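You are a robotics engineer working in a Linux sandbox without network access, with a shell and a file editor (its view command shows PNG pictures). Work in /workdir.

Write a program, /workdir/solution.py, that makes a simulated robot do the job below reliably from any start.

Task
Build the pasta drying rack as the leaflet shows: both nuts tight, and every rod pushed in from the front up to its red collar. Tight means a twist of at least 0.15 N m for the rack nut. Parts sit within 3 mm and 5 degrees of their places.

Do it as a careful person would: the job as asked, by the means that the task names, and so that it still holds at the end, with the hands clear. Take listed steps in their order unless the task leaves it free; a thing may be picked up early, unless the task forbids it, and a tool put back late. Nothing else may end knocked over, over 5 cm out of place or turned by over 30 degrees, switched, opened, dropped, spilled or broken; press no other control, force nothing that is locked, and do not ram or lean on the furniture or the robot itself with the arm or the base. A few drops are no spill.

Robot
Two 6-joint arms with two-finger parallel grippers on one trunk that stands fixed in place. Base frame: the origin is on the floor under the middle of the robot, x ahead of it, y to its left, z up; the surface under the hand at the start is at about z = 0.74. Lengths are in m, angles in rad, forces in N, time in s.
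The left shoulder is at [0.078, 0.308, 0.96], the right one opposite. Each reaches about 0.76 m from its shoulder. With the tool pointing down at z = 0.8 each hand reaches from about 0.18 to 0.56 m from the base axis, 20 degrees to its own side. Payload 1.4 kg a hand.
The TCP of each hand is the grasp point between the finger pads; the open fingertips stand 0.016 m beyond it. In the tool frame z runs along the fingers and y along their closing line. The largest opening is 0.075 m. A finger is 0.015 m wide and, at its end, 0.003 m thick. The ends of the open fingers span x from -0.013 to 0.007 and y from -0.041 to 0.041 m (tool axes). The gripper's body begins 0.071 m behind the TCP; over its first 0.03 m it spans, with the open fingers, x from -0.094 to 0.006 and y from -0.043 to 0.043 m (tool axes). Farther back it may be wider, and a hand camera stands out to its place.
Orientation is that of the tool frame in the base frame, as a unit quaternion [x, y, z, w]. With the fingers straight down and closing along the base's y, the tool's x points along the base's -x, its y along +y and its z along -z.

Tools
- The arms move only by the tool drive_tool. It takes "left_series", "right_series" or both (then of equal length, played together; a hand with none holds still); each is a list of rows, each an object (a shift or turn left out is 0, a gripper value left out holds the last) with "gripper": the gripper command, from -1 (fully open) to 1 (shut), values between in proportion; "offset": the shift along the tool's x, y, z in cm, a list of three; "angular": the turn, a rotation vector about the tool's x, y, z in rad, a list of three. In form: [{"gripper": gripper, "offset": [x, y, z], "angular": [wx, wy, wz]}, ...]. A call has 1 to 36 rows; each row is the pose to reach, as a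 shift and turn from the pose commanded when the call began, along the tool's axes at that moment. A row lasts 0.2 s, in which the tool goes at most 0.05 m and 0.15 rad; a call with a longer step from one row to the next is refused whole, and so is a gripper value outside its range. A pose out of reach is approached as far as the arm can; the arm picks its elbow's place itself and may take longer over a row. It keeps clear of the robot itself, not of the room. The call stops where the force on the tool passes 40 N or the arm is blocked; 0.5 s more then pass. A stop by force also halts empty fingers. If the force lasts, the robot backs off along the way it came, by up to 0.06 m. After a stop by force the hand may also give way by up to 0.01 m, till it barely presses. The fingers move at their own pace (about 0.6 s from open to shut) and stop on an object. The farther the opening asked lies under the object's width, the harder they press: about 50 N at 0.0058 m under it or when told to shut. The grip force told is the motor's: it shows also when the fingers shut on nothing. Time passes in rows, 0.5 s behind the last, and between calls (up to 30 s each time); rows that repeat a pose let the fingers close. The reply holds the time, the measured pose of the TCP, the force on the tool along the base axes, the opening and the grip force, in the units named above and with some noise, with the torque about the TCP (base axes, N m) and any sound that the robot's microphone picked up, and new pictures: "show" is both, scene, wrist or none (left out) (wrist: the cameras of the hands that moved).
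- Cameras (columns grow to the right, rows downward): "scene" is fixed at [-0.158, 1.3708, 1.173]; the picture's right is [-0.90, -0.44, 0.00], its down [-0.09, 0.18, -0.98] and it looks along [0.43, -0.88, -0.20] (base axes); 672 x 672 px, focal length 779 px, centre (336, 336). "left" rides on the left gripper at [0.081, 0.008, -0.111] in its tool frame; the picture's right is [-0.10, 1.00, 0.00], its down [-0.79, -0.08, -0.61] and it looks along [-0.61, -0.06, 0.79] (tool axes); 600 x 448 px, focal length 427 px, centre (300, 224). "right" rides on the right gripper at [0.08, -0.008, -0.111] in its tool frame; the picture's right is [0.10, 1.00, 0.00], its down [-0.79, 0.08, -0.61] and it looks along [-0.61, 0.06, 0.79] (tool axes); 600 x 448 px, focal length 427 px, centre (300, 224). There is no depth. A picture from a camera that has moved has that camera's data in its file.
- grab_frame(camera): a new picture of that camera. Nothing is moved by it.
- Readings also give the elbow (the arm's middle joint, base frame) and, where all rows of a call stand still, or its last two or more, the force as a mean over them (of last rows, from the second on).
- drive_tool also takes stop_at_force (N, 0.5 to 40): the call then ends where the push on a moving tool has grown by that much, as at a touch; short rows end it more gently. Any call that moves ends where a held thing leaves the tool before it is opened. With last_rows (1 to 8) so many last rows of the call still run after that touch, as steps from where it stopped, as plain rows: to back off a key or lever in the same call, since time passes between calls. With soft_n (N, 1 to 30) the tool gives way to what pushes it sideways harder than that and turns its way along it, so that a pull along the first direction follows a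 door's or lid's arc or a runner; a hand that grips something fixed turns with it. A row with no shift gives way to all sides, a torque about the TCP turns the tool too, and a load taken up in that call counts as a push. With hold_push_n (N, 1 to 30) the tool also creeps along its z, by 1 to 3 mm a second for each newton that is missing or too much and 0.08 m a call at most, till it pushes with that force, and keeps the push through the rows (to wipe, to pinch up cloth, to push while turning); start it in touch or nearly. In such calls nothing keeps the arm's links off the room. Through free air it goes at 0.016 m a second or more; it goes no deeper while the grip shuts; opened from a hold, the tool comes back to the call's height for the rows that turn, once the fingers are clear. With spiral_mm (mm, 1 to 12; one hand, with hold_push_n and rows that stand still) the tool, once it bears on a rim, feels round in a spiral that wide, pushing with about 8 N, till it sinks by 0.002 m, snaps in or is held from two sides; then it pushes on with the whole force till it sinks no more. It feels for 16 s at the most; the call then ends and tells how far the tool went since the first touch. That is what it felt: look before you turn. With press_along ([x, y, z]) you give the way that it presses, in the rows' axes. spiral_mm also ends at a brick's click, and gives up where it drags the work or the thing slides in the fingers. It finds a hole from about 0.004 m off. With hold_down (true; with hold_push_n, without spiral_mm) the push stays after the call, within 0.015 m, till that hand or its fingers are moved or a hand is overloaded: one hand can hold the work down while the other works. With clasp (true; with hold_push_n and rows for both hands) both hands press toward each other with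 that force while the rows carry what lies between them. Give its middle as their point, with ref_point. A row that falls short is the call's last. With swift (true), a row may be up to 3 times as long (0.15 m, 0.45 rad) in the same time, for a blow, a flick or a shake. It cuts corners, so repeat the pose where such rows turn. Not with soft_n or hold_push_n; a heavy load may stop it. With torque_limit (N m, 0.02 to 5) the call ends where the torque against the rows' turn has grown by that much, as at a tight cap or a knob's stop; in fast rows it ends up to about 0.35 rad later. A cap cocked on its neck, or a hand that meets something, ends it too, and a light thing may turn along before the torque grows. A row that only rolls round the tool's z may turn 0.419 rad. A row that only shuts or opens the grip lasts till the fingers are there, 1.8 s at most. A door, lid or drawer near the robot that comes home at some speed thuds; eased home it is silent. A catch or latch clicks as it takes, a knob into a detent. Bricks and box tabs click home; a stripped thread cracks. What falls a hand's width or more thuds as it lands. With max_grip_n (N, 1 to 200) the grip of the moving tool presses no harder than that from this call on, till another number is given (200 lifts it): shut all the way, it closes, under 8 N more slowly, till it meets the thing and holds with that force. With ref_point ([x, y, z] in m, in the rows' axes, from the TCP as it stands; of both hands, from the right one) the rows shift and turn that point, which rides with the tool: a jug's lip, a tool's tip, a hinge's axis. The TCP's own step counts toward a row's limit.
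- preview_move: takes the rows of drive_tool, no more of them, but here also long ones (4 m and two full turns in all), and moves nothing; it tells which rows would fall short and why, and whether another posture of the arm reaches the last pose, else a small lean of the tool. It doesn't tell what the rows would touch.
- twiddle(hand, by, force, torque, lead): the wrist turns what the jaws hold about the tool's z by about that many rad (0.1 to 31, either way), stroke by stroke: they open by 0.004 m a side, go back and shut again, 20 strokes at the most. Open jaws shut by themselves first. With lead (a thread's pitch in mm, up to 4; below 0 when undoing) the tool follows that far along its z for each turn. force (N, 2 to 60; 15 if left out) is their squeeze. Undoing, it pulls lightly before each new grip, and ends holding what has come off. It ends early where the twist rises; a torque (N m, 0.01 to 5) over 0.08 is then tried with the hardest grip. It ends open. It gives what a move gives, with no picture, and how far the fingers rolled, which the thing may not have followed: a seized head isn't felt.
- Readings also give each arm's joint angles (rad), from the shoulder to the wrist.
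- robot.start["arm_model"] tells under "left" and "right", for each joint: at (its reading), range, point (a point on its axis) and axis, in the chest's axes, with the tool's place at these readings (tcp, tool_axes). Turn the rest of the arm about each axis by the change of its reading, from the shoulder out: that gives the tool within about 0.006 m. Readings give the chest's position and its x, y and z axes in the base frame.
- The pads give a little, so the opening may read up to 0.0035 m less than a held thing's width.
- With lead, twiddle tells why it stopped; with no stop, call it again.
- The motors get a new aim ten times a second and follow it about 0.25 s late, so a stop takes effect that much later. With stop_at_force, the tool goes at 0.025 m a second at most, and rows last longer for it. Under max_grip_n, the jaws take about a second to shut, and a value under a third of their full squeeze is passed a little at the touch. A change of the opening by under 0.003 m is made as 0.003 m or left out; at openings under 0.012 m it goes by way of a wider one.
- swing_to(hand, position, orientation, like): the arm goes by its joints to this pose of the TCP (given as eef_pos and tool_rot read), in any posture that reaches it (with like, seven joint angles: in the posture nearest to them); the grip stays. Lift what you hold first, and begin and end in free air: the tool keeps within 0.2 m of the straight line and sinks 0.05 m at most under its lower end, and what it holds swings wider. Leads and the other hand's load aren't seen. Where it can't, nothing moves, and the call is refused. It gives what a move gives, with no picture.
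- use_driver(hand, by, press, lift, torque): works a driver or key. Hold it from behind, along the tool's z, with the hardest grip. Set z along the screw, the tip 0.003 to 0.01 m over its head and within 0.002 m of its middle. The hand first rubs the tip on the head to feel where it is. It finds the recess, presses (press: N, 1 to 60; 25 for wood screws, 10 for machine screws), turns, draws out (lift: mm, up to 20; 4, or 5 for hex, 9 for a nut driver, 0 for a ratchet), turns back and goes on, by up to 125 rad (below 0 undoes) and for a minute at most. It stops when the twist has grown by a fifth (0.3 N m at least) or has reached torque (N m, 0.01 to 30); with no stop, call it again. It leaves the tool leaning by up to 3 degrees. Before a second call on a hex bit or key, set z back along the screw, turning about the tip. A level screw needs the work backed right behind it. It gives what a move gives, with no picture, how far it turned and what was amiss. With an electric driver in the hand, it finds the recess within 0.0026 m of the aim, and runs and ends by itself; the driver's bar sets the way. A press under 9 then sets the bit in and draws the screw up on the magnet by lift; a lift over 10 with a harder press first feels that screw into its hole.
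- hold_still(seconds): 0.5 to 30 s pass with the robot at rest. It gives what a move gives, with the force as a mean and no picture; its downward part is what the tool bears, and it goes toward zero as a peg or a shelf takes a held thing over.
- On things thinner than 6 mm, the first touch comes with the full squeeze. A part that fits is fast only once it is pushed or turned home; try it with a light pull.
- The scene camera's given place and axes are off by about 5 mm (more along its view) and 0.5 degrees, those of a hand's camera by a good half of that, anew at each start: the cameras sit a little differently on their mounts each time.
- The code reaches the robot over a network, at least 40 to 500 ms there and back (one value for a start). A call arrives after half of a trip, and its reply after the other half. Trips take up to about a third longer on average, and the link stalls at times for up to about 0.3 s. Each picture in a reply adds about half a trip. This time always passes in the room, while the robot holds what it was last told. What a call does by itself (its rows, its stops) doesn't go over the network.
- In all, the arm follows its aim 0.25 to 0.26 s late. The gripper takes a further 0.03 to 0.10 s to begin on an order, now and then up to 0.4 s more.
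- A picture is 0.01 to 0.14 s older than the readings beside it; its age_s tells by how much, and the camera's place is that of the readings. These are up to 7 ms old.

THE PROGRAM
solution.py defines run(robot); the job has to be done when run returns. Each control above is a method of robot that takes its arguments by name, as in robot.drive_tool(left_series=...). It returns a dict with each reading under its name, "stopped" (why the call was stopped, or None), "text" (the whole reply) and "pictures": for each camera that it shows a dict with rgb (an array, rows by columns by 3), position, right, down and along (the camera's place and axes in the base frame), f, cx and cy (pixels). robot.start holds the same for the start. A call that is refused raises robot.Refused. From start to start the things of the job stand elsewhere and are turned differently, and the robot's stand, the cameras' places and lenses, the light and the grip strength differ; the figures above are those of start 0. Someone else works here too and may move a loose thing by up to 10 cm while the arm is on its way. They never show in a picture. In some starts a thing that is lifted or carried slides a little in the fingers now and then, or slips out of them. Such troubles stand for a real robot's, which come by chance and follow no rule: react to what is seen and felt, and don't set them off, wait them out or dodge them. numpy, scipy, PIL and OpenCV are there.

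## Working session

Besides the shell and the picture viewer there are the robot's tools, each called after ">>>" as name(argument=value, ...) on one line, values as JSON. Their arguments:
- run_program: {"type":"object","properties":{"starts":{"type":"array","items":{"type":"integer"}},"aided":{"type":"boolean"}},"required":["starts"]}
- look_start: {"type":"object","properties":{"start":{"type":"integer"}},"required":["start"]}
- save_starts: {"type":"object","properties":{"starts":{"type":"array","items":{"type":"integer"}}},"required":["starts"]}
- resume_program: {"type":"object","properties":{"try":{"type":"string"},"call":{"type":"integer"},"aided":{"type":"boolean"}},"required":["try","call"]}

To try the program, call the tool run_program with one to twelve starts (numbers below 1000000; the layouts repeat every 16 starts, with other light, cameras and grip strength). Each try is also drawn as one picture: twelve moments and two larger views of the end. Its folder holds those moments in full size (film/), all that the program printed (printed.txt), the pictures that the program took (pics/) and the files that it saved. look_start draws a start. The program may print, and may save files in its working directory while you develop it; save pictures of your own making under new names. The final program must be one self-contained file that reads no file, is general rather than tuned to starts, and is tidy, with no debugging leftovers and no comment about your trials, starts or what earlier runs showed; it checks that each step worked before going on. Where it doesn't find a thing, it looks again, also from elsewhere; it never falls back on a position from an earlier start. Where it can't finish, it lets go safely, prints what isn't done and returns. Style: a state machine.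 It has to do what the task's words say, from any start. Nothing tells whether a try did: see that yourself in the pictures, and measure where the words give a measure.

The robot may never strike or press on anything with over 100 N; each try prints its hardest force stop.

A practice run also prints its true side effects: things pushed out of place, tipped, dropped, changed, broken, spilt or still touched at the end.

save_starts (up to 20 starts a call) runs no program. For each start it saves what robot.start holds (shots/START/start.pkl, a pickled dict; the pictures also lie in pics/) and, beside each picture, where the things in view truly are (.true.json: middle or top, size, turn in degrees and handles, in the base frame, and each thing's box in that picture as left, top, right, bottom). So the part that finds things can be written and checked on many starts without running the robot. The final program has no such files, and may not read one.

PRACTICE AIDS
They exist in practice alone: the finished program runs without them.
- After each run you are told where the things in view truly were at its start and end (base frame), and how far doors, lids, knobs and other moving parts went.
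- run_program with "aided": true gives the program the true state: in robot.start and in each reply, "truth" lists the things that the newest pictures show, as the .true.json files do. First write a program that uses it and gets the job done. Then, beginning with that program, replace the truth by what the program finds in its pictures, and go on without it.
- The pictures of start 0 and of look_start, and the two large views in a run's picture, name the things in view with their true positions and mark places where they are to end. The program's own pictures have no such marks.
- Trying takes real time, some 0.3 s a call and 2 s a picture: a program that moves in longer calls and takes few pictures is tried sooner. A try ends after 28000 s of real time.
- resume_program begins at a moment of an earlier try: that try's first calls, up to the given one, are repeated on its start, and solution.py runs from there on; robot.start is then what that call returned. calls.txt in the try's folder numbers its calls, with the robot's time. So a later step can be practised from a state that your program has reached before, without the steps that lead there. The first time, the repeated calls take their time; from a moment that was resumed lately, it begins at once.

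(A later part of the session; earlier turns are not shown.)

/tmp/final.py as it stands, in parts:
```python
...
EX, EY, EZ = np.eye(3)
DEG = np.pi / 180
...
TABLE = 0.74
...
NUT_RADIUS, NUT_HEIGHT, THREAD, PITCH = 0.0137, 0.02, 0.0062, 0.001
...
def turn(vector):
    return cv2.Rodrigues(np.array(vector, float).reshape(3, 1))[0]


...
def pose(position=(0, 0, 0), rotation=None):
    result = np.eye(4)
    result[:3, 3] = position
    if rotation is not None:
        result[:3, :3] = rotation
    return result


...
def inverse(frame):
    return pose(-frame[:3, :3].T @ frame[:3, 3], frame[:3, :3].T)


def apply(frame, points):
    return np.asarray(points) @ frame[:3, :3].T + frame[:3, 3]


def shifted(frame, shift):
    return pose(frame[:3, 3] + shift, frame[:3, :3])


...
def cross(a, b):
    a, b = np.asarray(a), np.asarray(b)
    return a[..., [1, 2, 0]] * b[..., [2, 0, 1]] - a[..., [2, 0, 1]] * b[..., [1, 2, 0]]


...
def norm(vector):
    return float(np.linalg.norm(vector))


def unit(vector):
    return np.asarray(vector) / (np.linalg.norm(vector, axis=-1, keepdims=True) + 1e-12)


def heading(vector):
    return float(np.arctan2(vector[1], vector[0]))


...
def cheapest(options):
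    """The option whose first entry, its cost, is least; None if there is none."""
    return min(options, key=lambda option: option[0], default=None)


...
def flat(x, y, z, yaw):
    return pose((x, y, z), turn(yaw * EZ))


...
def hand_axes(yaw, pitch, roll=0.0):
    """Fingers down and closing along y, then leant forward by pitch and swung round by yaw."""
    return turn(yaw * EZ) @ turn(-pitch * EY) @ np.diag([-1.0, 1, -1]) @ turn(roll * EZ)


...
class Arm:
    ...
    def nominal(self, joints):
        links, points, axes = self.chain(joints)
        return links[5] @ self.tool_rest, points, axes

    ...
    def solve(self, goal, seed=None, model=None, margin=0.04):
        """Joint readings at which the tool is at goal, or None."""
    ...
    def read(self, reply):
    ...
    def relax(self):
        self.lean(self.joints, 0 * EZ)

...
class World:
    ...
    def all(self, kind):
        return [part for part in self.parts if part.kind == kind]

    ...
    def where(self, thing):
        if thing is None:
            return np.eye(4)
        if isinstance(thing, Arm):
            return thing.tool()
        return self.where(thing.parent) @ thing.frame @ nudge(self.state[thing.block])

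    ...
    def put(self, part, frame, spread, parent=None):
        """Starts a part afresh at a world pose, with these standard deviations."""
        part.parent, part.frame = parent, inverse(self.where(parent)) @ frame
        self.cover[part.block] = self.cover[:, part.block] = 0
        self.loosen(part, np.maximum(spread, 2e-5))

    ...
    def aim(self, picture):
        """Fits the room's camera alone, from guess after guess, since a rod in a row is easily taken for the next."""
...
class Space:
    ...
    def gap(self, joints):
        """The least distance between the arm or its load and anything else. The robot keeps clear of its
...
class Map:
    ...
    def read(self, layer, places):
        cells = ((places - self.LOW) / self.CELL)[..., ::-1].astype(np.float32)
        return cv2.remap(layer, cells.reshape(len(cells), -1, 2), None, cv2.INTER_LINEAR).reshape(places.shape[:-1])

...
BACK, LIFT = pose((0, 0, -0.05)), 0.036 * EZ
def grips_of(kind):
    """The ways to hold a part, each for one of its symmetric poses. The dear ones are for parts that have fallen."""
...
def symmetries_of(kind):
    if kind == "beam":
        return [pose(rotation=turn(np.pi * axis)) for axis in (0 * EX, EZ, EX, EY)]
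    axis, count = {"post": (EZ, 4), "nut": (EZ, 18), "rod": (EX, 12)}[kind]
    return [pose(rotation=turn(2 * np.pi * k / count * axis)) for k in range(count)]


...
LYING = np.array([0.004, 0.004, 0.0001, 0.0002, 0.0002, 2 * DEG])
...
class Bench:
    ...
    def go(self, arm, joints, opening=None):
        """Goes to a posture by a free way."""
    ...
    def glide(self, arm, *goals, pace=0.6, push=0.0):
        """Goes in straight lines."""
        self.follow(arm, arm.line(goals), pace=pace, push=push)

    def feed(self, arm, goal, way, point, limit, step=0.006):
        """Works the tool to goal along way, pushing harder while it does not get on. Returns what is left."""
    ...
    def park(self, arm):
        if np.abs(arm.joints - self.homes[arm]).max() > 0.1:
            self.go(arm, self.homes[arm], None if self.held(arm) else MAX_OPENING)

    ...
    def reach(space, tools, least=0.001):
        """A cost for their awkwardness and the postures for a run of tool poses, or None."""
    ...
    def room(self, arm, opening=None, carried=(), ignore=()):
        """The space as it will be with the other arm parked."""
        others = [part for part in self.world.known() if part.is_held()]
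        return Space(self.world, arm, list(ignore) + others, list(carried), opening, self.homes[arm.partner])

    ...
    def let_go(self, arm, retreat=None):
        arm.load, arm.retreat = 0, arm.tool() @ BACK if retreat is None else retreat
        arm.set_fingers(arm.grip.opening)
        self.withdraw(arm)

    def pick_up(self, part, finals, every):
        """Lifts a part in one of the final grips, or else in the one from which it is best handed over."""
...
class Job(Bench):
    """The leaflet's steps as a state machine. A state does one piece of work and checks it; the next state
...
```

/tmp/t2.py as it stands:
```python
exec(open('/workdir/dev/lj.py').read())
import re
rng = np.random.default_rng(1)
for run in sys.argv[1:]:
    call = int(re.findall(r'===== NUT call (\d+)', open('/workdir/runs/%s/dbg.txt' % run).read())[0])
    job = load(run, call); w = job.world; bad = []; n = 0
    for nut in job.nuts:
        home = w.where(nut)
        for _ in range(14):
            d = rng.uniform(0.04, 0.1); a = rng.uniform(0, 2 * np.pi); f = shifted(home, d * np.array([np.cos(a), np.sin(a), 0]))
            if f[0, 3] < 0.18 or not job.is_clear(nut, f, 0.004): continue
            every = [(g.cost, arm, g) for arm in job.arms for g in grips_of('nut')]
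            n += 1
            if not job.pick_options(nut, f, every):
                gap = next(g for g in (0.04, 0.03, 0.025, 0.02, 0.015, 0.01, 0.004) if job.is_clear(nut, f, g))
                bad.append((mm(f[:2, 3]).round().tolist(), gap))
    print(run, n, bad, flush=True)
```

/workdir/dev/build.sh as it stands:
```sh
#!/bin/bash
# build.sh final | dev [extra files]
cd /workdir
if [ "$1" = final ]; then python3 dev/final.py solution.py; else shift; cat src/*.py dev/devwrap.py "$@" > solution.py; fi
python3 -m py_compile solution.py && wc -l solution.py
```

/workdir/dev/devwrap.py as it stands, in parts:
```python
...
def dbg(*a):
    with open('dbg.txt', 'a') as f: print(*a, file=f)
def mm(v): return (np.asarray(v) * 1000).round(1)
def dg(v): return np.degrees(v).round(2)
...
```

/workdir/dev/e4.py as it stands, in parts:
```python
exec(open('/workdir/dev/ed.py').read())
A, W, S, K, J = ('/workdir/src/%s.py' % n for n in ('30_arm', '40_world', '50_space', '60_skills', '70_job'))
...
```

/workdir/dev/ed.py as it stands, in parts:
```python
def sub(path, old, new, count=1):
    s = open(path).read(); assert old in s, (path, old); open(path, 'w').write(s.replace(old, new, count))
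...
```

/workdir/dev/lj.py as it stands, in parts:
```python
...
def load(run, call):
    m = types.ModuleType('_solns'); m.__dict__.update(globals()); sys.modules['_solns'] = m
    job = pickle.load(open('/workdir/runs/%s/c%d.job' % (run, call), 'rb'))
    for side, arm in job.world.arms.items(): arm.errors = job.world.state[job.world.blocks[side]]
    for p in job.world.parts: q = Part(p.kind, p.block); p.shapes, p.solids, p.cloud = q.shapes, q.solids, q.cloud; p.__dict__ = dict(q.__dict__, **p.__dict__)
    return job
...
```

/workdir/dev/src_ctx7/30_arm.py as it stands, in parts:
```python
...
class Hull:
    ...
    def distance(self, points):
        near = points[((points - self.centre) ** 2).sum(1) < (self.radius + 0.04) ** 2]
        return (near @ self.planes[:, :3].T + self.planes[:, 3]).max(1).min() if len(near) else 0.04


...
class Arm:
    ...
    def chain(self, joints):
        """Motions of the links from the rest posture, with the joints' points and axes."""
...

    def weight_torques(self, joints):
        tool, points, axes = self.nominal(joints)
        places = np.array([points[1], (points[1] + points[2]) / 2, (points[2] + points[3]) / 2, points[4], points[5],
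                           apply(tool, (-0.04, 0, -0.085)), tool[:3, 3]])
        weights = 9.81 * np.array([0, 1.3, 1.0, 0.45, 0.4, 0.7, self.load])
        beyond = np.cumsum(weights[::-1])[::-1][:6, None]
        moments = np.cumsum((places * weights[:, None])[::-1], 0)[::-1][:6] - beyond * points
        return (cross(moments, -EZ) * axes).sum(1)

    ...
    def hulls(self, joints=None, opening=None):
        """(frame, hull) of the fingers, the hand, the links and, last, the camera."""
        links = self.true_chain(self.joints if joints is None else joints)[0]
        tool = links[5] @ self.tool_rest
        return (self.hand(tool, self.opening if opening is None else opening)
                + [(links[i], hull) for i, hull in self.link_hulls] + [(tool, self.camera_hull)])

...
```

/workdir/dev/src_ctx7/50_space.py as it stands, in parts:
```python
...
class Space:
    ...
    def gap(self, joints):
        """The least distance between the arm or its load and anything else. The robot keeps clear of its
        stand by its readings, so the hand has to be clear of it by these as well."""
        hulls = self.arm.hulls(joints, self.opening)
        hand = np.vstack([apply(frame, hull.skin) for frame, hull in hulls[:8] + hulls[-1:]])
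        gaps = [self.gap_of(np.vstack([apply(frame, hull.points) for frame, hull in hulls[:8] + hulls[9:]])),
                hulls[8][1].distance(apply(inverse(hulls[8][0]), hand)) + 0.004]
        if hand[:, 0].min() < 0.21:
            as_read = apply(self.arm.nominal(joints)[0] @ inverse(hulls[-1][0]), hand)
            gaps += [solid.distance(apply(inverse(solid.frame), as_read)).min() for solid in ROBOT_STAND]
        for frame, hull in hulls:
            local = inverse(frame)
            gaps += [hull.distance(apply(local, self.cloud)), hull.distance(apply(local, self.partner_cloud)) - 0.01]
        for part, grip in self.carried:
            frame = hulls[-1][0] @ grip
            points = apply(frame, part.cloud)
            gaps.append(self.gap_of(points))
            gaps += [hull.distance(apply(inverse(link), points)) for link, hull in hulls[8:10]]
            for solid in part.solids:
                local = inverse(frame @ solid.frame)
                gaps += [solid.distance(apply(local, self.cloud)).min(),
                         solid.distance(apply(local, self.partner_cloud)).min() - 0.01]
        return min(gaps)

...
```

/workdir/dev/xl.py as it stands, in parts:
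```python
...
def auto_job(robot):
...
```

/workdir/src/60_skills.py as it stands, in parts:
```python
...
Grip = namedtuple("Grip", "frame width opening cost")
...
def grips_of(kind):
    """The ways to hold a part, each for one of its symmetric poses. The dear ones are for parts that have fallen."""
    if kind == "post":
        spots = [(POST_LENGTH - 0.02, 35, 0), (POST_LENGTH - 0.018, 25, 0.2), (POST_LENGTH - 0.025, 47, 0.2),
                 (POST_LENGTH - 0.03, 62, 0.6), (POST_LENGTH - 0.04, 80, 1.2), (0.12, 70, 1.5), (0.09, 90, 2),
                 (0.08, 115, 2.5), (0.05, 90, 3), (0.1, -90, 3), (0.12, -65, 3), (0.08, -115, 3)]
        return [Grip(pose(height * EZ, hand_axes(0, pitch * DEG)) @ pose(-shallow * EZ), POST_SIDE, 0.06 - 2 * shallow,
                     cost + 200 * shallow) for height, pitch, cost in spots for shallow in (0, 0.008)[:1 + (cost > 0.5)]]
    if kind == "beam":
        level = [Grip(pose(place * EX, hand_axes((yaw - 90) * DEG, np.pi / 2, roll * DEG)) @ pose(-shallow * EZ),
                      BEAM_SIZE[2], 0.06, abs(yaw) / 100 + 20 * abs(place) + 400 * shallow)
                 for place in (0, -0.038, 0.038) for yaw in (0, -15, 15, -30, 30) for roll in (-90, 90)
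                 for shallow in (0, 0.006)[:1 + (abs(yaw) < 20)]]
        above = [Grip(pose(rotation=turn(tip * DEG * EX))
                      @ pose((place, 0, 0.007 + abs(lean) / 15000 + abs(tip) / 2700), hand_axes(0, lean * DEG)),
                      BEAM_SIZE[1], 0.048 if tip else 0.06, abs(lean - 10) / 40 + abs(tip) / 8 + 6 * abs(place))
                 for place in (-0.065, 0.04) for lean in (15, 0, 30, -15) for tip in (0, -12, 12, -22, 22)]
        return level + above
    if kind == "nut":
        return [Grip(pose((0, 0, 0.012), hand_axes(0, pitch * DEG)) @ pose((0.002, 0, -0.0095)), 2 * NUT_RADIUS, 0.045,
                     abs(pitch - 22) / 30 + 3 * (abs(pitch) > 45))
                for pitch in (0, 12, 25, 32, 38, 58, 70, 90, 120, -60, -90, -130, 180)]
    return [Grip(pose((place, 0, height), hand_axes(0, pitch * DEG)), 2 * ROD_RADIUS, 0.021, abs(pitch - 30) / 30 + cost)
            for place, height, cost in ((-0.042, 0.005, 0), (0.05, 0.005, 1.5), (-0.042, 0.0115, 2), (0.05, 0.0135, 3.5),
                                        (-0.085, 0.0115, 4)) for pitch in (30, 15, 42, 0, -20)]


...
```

```bash
cd /workdir; cat > /tmp/t3.py <<'EOF'
exec(open('/workdir/dev/lj.py').read())
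import re
run = '036_start119'
call = int(re.findall(r'===== NUT call (\d+)', open('/workdir/runs/%s/dbg.txt' % run).read())[0])
job = load(run, call); w = job.world; nut = max(job.nuts, key=lambda n: w.where(n)[1, 3]); arm = job.arms[0]
print(arm.limits.T)
space = job.room(arm, 0.045, ignore=[nut])
for x, y in ((0.18, 0.308), (0.19, 0.308), (0.2, 0.308), (0.21, 0.308), (0.19, 0.36), (0.19, 0.24), (0.19, 0.15), (0.18, 0.45)):
    out = []
    for pitch in (12, 0, -12, -25, -38):
        g = pose((0, 0, 0.012), hand_axes(0, pitch * DEG)) @ pose((0.002, 0, -0.0095)); best = (-9, None)
        for s in symmetries_of('nut'):
            tool = flat(x, y, TABLE, 0) @ s @ g
            q = [arm.solve(t, margin=0.045) for t in (tool, tool @ BACK, shifted(tool, LIFT))]
            if all(j is not None for j in q): best = max(best, (min(space.gap(j) for j in q[:2]), dg(heading(s[:3, 0]))), key=lambda b: b[0])
        out.append('%d: %s' % (pitch, 'IK' if best[1] is None else (float(mm(best[0])), float(best[1]))))
    print(x, y, out)
L = pickle.load(open('/workdir/runs/036_start124/log.pkl', 'rb')); job = load('036_start124', 879); arm = job.arms[0]; arm.read(L[889][2])
C = arm.nominal(arm.joints)[0]; q = arm.joints
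for i, row in enumerate(L[891][1]['left_series']):
    q = arm.solve(C @ pose(np.array(row['offset']) / 100, turn(np.array(row['angular']))), q, arm.nominal, margin=-0.5)
    if i in (10, 15, 18, 19, 20, 21, 22, 25, 32): print(i + 1, q)
EOF
python3 /tmp/t3.py; grep -l "found nut" runs/0[2-3]*_start*/dbg.txt | while read f; do echo $f $(grep "admit nut" $f | head -2 | cut -c11-24) $(grep "found nut" $f | head -1 | cut -c11-32); done
```

```text
[[-2.5831 -1.5359  0.54   -1.5359  0.0349 -2.0595]
 [ 3.0194  2.0595  3.0543  1.5359  3.1067  2.0595]]
0.18 0.308 ['12: (-36.2, -60.0)', '0: (-19.0, -20.0)', '-12: (-10.6, -20.0)', '-25: (1.5, 20.0)', '-38: (0.1, 20.0)']
0.19 0.308 ['12: (-24.2, -20.0)', '0: (-16.1, -20.0)', '-12: (-2.1, -20.0)', '-25: (1.5, 20.0)', '-38: (0.1, 40.0)']
0.2 0.308 ['12: (-20.1, -20.0)', '0: (-10.9, 40.0)', '-12: (-1.8, -40.0)', '-25: (1.5, 40.0)', '-38: (0.1, 40.0)']
0.21 0.308 ['12: (-12.7, -80.0)', '0: (-0.8, 40.0)', '-12: (3.4, -40.0)', '-25: (1.5, 40.0)', '-38: (0.1, 60.0)']
0.19 0.36 ['12: (-19.8, 0.0)', '0: (-5.8, 0.0)', '-12: (1.9, -20.0)', '-25: (1.5, 0.0)', '-38: (0.1, 40.0)']
0.19 0.24 ['12: (-21.4, 0.0)', '0: (-6.1, 20.0)', '-12: (3.4, 20.0)', '-25: (1.5, -20.0)', '-38: (0.1, -40.0)']
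0.19 0.15 ['12: (-21.0, 0.0)', '0: (0.7, 0.0)', '-12: (3.4, 20.0)', '-25: (1.5, -20.0)', '-38: (0.1, 40.0)']
0.18 0.45 ['12: (-19.7, 20.0)', '0: (-1.6, 20.0)', '-12: (3.4, 40.0)', '-25: (1.5, 80.0)', '-38: (0.1, 100.0)']
11 [-0.2531 -0.2451  2.0838  0.7922  1.4629 -0.054 ]
16 [ 0.0567 -0.6115  1.9273  1.1427  1.6362  0.2502]
19 [ 0.2198 -0.8536  1.8271  1.3662  1.7206  0.4231]
20 [ 0.     -0.9417  1.7962  1.429   1.5399  0.3027]
21 [ 0.5961 -0.9763  1.7595  1.5478  1.9762  0.7217]
22 [ 1.2383 -0.864   1.723   1.8576  2.3378  1.3533]
23 None
26 [ 0.2827 -0.9421  1.8741  1.4255  1.7001  0.4759]
33 [ 0.5471 -0.7786  2.3553  1.1127  1.8186  0.5213]
runs/026_start64/dbg.txt [ 252.4 -224.7 [257.3 317.9 7 [358.2 209.6 751.2] [-
runs/030_start92/dbg.txt [261.7 415.5 7 [ 216.8 -196.9 [251.6 336.1 752.4] [-
runs/033_start92/dbg.txt [251.3 335.5 7 [252.2 336.8 7 [251.4 335.7 751. ] [0
runs/034_start99/dbg.txt [ 317. -264. [332.2 300.4 7 [ 300.6 -330.8 751.6]
runs/036_start124/dbg.txt [268.9 410.3 7 [ 219.9 -197.4 [ 222.8 -209.9 751.3]
runs/036_start127/dbg.txt [ 357.5 -293.6 [378.2 258.3 7 [305. 217.6 750.3] [-
```

```bash
cd /workdir; cat > /tmp/t3.py <<'EOF'
exec(open('/workdir/dev/lj.py').read())
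def radial(arm, q):
    links, points, axes = arm.chain(q); wrist = apply(links[3], arm.wrist)
    return (wrist - points[0]) @ cross(axes[1], axes[0])
for run in sorted(glob.glob('/workdir/runs/036_start*')):
    run = run.split('/')[-1]; job = load(run, 0); L = pickle.load(open('/workdir/runs/%s/log.pkl' % run, 'rb')); res = {}
    for arm in job.arms:
        ends, mids = [], []; C = arm.nominal(arm.joints)[0]; local = apply(inverse(arm.tool_rest), arm.wrist)
        for i, (n, kw, r) in enumerate(L):
            if arm.side + '_joint angles' not in r or i == 0: continue
            C = arm.nominal(arm.joints)[0]
            for row in (kw or {}).get(arm.side + '_series', []):
                p = apply(C @ pose(np.array(row['offset']) / 100, turn(np.array(row['angular']))), local)
                mids.append((norm((p - arm.points[0])[:2]), i))
            arm.read(r); ends.append((radial(arm, arm.joints), i))
        res[arm.side] = (mm(min(ends)[0]).item(), min(ends)[1], 'rows', mm(min(mids)[0]).item(), min(mids)[1])
    print(run, res)
EOF
python3 /tmp/t3.py; grep -n "def guess" -A27 src/30_arm.py | tail -20
```

```text
036_start112 {'left': (-467.1, 119, 'rows', 66.6, 879), 'right': (76.9, 499, 'rows', 40.0, 638)}
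036_start113 {'left': (-494.3, 419, 'rows', 38.9, 240), 'right': (157.8, 28, 'rows', 147.2, 436)}
036_start114 {'left': (-486.8, 50, 'rows', 3.5, 929), 'right': (156.9, 28, 'rows', 156.6, 28)}
036_start115 {'left': (-535.0, 108, 'rows', 76.6, 954), 'right': (156.4, 28, 'rows', 121.4, 593)}
036_start116 {'left': (-541.2, 89, 'rows', 90.5, 844), 'right': (156.9, 28, 'rows', 110.6, 531)}
036_start117 {'left': (-537.2, 713, 'rows', 1.7, 1003), 'right': (157.7, 28, 'rows', 157.2, 28)}
036_start118 {'left': (-430.0, 115, 'rows', 61.6, 774), 'right': (156.5, 1047, 'rows', 101.2, 500)}
036_start119 {'left': (-484.0, 120, 'rows', 69.6, 884), 'right': (95.1, 159, 'rows', 58.1, 161)}
036_start120 {'left': (-497.4, 46, 'rows', 34.3, 848), 'right': (158.5, 28, 'rows', 106.5, 607)}
036_start124 {'left': (-536.9, 826, 'rows', 2.9, 891), 'right': (154.9, 403, 'rows', 121.4, 600)}
036_start126 {'left': (-537.3, 68, 'rows', 108.9, 1145), 'right': (158.5, 28, 'rows', 145.8, 892)}
036_start127 {'left': (-543.2, 176, 'rows', 128.2, 922), 'right': (157.3, 28, 'rows', 129.8, 586)}
145-        motion = turned(motion, -swing * axes[0], points[0])
146-        roller = motion[:3, :3] @ axes[5]
147-        pitch = angle(normal, cross(normal, axes[5]), cross(normal, roller))
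148-        pitched = turn(pitch * normal)
149-        span = apply(motion, self.wrist) - pitched @ (self.wrist - points[3]) - points[1]
150-        upper, lower, span = (way - normal * (way @ normal) for way in (points[2] - points[1], points[3] - points[2], span))
151-        cosine = (span @ span - upper @ upper - lower @ lower) / (2 * norm(upper) * norm(lower))
152-        if abs(cosine) > 1.03:
153-            return None
154-        bent = angle(normal, upper, lower)
155-        elbow = np.sign(bent) * np.arccos(np.clip(cosine, -0.99, 0.99)) - bent
156-        shoulder = angle(normal, upper + turn(elbow * normal) @ lower, span)
157-        yaw = angle(axes[4], axes[5], pitched.T @ roller)
158-        roll = angle(axes[5], axes[4], (pitched @ turn(yaw * axes[4])).T @ motion[:3, :3] @ axes[4])
159-        changes = np.array([swing, shoulder, elbow, pitch - shoulder - elbow, yaw, roll])
160-        changes[1:4] *= np.sign(axes[1:4] @ normal)
161-        middle = self.limits.mean(1)
162-        joints = middle + wrap(self.rest + changes - middle)
163-        return joints if (np.abs(joints - middle) < self.limits[:, 1] - middle + 0.08).all() else None
164-
```

```bash
cd /workdir; cat > /tmp/t3.py <<'EOF'
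exec(open('/workdir/dev/lj.py').read())
import re
def radial(arm, q):
    links, points, axes = arm.chain(q); wrist = apply(links[3], arm.wrist)
    return (wrist - points[0]) @ cross(axes[1], axes[0])
for run in sorted(glob.glob('/workdir/runs/03[46]_start*')):
    states = [(int(b), a) for a, b in re.findall(r'===== (\w+) call (\d+)', open(run + '/dbg.txt').read())]
    run = run.split('/')[-1]; job = load(run, 0); L = pickle.load(open('/workdir/runs/%s/log.pkl' % run, 'rb')); res = []
    for arm in job.arms:
        sign = np.sign(radial(arm, arm.rest))
        for i, (n, kw, r) in enumerate(L):
            if arm.side + '_series' not in (kw or {}): continue
            arm.read(r); v = sign * radial(arm, arm.joints)
            if v < 0.04: res.append('%s%d%s:%d' % (arm.side[0], i, max(s for s in states if s[0] <= i)[1][:2], v * 1000))
    print(run, ' '.join(res))
EOF
python3 /tmp/t3.py
```

```text
034_start100 
034_start101 
034_start102 
034_start104 
034_start105 
034_start106 
034_start107 
034_start109 
034_start110 
034_start111 
034_start96 
034_start99 
036_start112 
036_start113 
036_start114 
036_start115 
036_start116 
036_start117 
036_start118 
036_start119 
036_start120 
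036_start124 l891RE:6
036_start126 
036_start127 
```

```bash
cd /workdir; cat > /tmp/e1.py <<'EOF'
exec(open('/workdir/dev/ed.py').read())
S='/workdir/src/60_skills.py'; A='/workdir/src/30_arm.py'; P='/workdir/src/50_space.py'
sub(S, "for pitch in (0, 12, 25, 32, 38, 58, 70, 90, 120, -60, -90, -130, 180)]", "for pitch in (0, 12, 25, 32, 38, -12, -25, 58, 70, 90, 120, -60, -90, -130, 180)]")
sub(A, '''    def weight_torques(self, joints):''', '''    def lead_of_wrist(self, joints):
        """How far the wrist is ahead of the first joint's axis. On that axis a tool pose leaves the posture open."""
        links = self.chain(joints)[0]
        ahead = unit(cross(self.axes[0], cross(self.wrist - self.points[0], self.axes[0])))
        return (apply(inverse(links[0]) @ links[3], self.wrist) - self.points[0]) @ ahead

    def weight_torques(self, joints):''')
sub(P, '''                hulls[8][1].distance(apply(inverse(hulls[8][0]), hand)) + 0.004]
''', '''                hulls[8][1].distance(apply(inverse(hulls[8][0]), hand)) + 0.004, self.arm.lead_of_wrist(joints) - 0.015]
''')
EOF
python3 /tmp/e1.py; cat dev/inject.py | head -60; python3 /tmp/t2.py 036_start{117,119} > /tmp/o1 & python3 /tmp/t2.py 036_start{112,118,120} > /tmp/o2; wait; cat /tmp/o1 /tmp/o2; grep "===== NUT" runs/036_start119/dbg.txt
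```

```text
# drops on purpose (dev only)
DROP = {'post': 0.35, 'beam': 0.35, 'nut': 0.8, 'rod': 0.6}
QUICK, RODS = True, 4
_travel = Bench.travel
def _drop_travel(self, arm, path, opening):
    part = self.held(arm)
    if not hasattr(self, 'inj'):
        self.inj, self.decided = np.random.default_rng(int(self.robot.start['pictures']['scene']['rgb'].sum())), {}
    if part and path:
        key = self.world.parts.index(part)
        if key not in self.decided:
            self.decided[key] = self.inj.random() < DROP[part.kind]
        if self.decided[key] and (part.kind != 'beam' or self.inj.random() < 0.6):
            self.decided[key] = False
            k = max(1, int(self.inj.uniform(0.05, 1.05) * len(path)))
            self.follow(arm, path[:k], opening)
            dbg('#### DROP', part.kind, mm(self.world.where(part)[:3, 3]), 'call', self.robot.n)
            arm.set_fingers(min(0.07, arm.opening + 0.02)); self.robot.hold_still(seconds=1.0); arm.set_fingers(0)
            self.feel_hold(arm)
            return _travel(self, arm, path[k - 1:], opening)
    return _travel(self, arm, path, opening)
Bench.travel = _drop_travel
if QUICK:
    def _tighten(self):
        next(nut for nut in self.nuts if nut.parent in self.posts and not nut.placed).placed = True
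    Job.tighten = _tighten
    _next = Job.next_state
    def _next_state(self):
        s = _next(self)
        return 'DONE' if s == 'ROD' and sum(r.placed for r in self.rods) >= RODS else s
    Job.next_state = _next_state
036_start117 16 []
036_start119 16 []
036_start112 22 []
036_start118 15 [([354.0, -159.0], 0.004)]
036_start120 26 [([314.0, 194.0], 0.004)]
===== NUT call 186 t 425.4
===== NUT call 347 t 857.5
```

```bash
cd /workdir; cat > dev/movenut.py <<'EOF'

# carries a nut to an awkward place, then goes on (dev only)
TARGET = (0.19, 0.30)
def resume_main(robot):
    job = auto_job(robot); w = job.world
    nut = max(job.nuts, key=lambda n: w.where(n)[1, 3]); home = w.where(nut)
    every = [(0, arm, g) for arm in job.arms for g in grips_of('nut')[6:7]]
    job.pick_up(nut, every, every); arm = nut.parent; space = job.room(arm, arm.grip.opening)
    opts = []
    for s in symmetries_of('nut'):
        frame = flat(*TARGET, TABLE, 0) @ s; tool = frame @ inverse(nut.frame)
        f = job.reach(space, [shifted(tool, 0.04 * EZ), tool, tool @ BACK], -0.003)
        if f: opts.append((f[0], f[1], frame))
    _, postures, frame = cheapest(opts)
    job.go(arm, postures[0]); goal = frame @ inverse(nut.frame); arm.retreat = arm.tool()
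    job.glide(arm, shifted(goal, 0.006 * EZ), pace=0.4); job.feed(arm, goal, -EZ, None, 2.5, 0.004); arm.relax()
    w.put(nut, frame, LYING); job.let_go(arm); job.park(arm)
    w.put(nut, home, LYING / 4); dbg('#### MOVED')
    _next = Job.next_state
    Job.next_state = lambda self: 'DONE' if _next(self) == 'TIGHTEN' else _next(self)
    job.run(job._state)
EOF
dev/build.sh dev dev/hooks.py dev/xl.py dev/movenut.py
```

```text
2696 solution.py
```

>>> resume_program(try="036_start119", call=186)

```text
start 119: the program ran to its end; ended at 786 s after 119 calls; force stops 0; side effects: none; picture: runs/037_start119/film.png
truly, at the start (base frame, m): rack base middle [0.377, -0.053, 0.754], turned -101.0 degrees; rack post middle [0.52, 0.04, 0.87], turned -90.0 degrees; rack post middle [0.52, -0.14, 0.87], turned -90.0 degrees; rack beam middle [0.607, -0.143, 0.752], turned -83.0 degrees; drying rod middle [0.427, 0.342, 0.759], turned -82.0 degrees; drying rod middle [0.432, 0.308, 0.759], turned -82.0 degrees; drying rod middle [0.437, 0.275, 0.759], turned -82.0 degrees; drying rod middle [0.442, 0.242, 0.759], turned -82.0 degrees; drying rod middle [0.395, -0.351, 0.759], turned -91.0 degrees; drying rod middle [0.395, -0.384, 0.759], turned -91.0 degrees; drying rod middle [0.394, -0.417, 0.759], turned -91.0 degrees; drying rod middle [0.393, -0.45, 0.759], turned -91.0 degrees; drying rod middle [0.393, -0.484, 0.759], turned -91.0 degrees; rack nut middle [0.23, 0.258, 0.75], turned -68.0 degrees; rack nut middle [0.218, -0.356, 0.75], turned -121.0 degrees; rod cradle middle [0.394, -0.417, 0.75], turned -91.0 degrees
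truly, at the end (base frame, m): rack base middle [0.377, -0.053, 0.754], turned -101.0 degrees; rack post middle [0.412, 0.13, 0.872], turned -103.0 degrees; rack post middle [0.341, -0.235, 0.872], turned -11.0 degrees; rack beam middle [0.376, -0.053, 0.97], turned 79.0 degrees; drying rod middle [0.427, 0.342, 0.759], turned -82.0 degrees; drying rod middle [0.432, 0.308, 0.759], turned -82.0 degrees; drying rod middle [0.437, 0.275, 0.759], turned -82.0 degrees; drying rod middle [0.442, 0.242, 0.759], turned -82.0 degrees; drying rod middle [0.395, -0.351, 0.759], turned -91.0 degrees; drying rod middle [0.395, -0.384, 0.759], turned -91.0 degrees; drying rod middle [0.394, -0.417, 0.759], turned -91.0 degrees; drying rod middle [0.393, -0.45, 0.759], turned -91.0 degrees; drying rod middle [0.393, -0.484, 0.759], turned -91.0 degrees; rack nut middle [0.412, 0.13, 0.998], turned -157.0 degrees; rack nut middle [0.218, -0.356, 0.75], turned -121.0 degrees; rod cradle middle [0.394, -0.417, 0.75], turned -91.0 degrees
NUT: the nut is not where it was
NUT: the nut is out of reach
Not done: 2 x nut, 9 x rod
```

```bash
cd /workdir; grep -v "  pic\|feed left" runs/037_start119/dbg.txt | cut -c1-170
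```

```text
loaded /workdir/runs/036_start119/c186.job
pick nut left cost 0.00 [ 2.2  0.  21.5] 25.0
confirm nut (13, 16, 22)
confirm nut (20, 22, 22)
grasp nut left width 26.2 miss [ 1.8 -0.3  1.5]
#### MOVED
===== NUT call 212 t 496.6
pick nut left cost 1.92 [-5.8  0.  19.8] 25.0
confirm nut (0, 27, 27)
!!!!! SETBACK NUT the nut is not where it was call 215
===== RECOVER call 215 t 507.1
===== SEARCH call 220 t 520.9
watch left off -75.0 rise 65 0.05
watch left off 150.0 rise 65 0.19
watch right off 87.5 rise 35 0.11
watch right off 0.0 rise 35 0.11
admit nut [189.2 299.7 740. ] [ 0.01 -0.03  1.  ] (84, 99, 99)
admit nut [187.5 296.  761. ] [ 0.12  0.24 -0.96] (83, 121, 166)
admit nut [178.5 299.  750.7] [ 1.   -0.03  0.09] (60, 99, 114)
admit nut [183.4 290.  751.8] [0.62 0.78 0.1 ] (53, 96, 139)
admit nut [189.9 287.4 753.3] [-0.02  1.   -0.04] (62, 108, 147)
admit nut [198.2 290.3 754.2] [-0.72  0.69 -0.04] (65, 104, 163)
admit nut [199.7 297.2 752.6] [-0.98  0.12 -0.13] (63, 99, 150)
admit nut [197.4 306.9 752.2] [-0.74 -0.67 -0.02] (55, 86, 125)
admit nut [189.9 310.2 750.6] [-0.09 -1.   -0.01] (66, 94, 116)
admit nut [182.  308.6 752.7] [ 0.65 -0.74 -0.19] (57, 100, 118)
found nut [189.3 299.5 750.4] [ 0.02 -0.03  1.  ]
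===== NUT call 232 t 583.4
!!!!! SETBACK NUT the nut is out of reach call 232
===== RECOVER call 232 t 583.4
===== NUT call 237 t 617.5
hand-over options 0 0 None []
hand-over options 0 0 None []
pick nut left cost 2.10 [ 2.2  0.  21.5] 25.0
confirm nut (22, 22, 22)
confirm nut (21, 22, 22)
grasp nut left width 26.9 miss [ 0.5 -0.3 -0.1]
hand-over options 0 0 None []
hand-over options 0 0 None []
lay down nut [291.1 168.4 740. ] [0. 0. 1.] 1.485523775909986 2.0
pick nut left cost 1.68 [-5.8  0.  19.8] 25.0
confirm nut (19, 26, 27)
confirm nut (17, 24, 27)
grasp nut left width 26.9 miss [-1.   1.4  0.9]
doubts [1.9]
watch right off 1.54 rise 10 0.05
doubts [1.3]
watch right off 62.34 rise 10 0.11
line up nut 0.4
lowered nut [0. 0. 0.] left 5.4 1.5
released nut [(25, 30, 30), (20, 26, 26), (28, 30, 30)] [0.1 0.1 0.6] [-0.04  0.02  0.  ]
real s 352 calls 305
```

```bash
cd /workdir; python3 - <<'EOF'
exec(open('/workdir/dev/ed.py').read())
S='/workdir/src/60_skills.py'
sub(S, '''        return [Grip(pose((0, 0, 0.012), hand_axes(0, pitch * DEG)) @ pose((0.002, 0, -0.0095)), 2 * NUT_RADIUS, 0.045,
                     abs(pitch - 22) / 30 + 3 * (abs(pitch) > 45))
''', '''        return [Grip(pose((0.013 if -45 < pitch < 0 else 0.012) * EZ, hand_axes(0, pitch * DEG))
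                     @ pose((0.002, 0, -0.0095)), 2 * NUT_RADIUS, 0.045, abs(pitch - 22) / 30 + 3 * (abs(pitch) > 45))
''')
EOF
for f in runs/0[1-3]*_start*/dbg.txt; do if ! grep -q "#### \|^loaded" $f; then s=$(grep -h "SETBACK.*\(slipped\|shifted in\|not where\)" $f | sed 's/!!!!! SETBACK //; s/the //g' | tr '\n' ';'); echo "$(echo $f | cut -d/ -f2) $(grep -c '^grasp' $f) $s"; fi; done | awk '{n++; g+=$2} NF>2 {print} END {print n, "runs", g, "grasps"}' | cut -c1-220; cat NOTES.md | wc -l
```

```text
024_start52 2 POST post slipped out of left hand call 105;
024_start53 14 NUT nut is not where it was call 219;
024_start57 15 NUT nut is not where it was call 167;
024_start63 14 NUT nut is not where it was call 246;NUT nut has shifted in hand call 263;
027_start74 15 ROD rod has shifted in hand call 770;
027_start75 15 NUT nut has shifted in hand call 233;
030_start92 5 NUT nut is not where it was call 218;
034_start101 22 POST post slipped out of left hand call 111;
034_start99 15 NUT nut is not where it was call 400;
036_start124 16 POST post has shifted in hand call 116;NUT nut is not where it was call 396;
036_start127 16 POST post slipped out of left hand call 54;NUT nut is not where it was call 251;
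87 runs 743 grasps
24
```

```bash
cd /workdir; sed -e "s/^DROP = .*/DROP = {'post': 0.6, 'beam': 0.6, 'nut': 0.0, 'rod': 0.0}/" -e "s/return 'DONE' if s == 'ROD' and.*/return 'DONE' if s == 'NUT' else s/" dev/inject.py > dev/inject2.py; dev/build.sh dev dev/hooks.py dev/xl.py dev/inject2.py
```

```text
2707 solution.py
```

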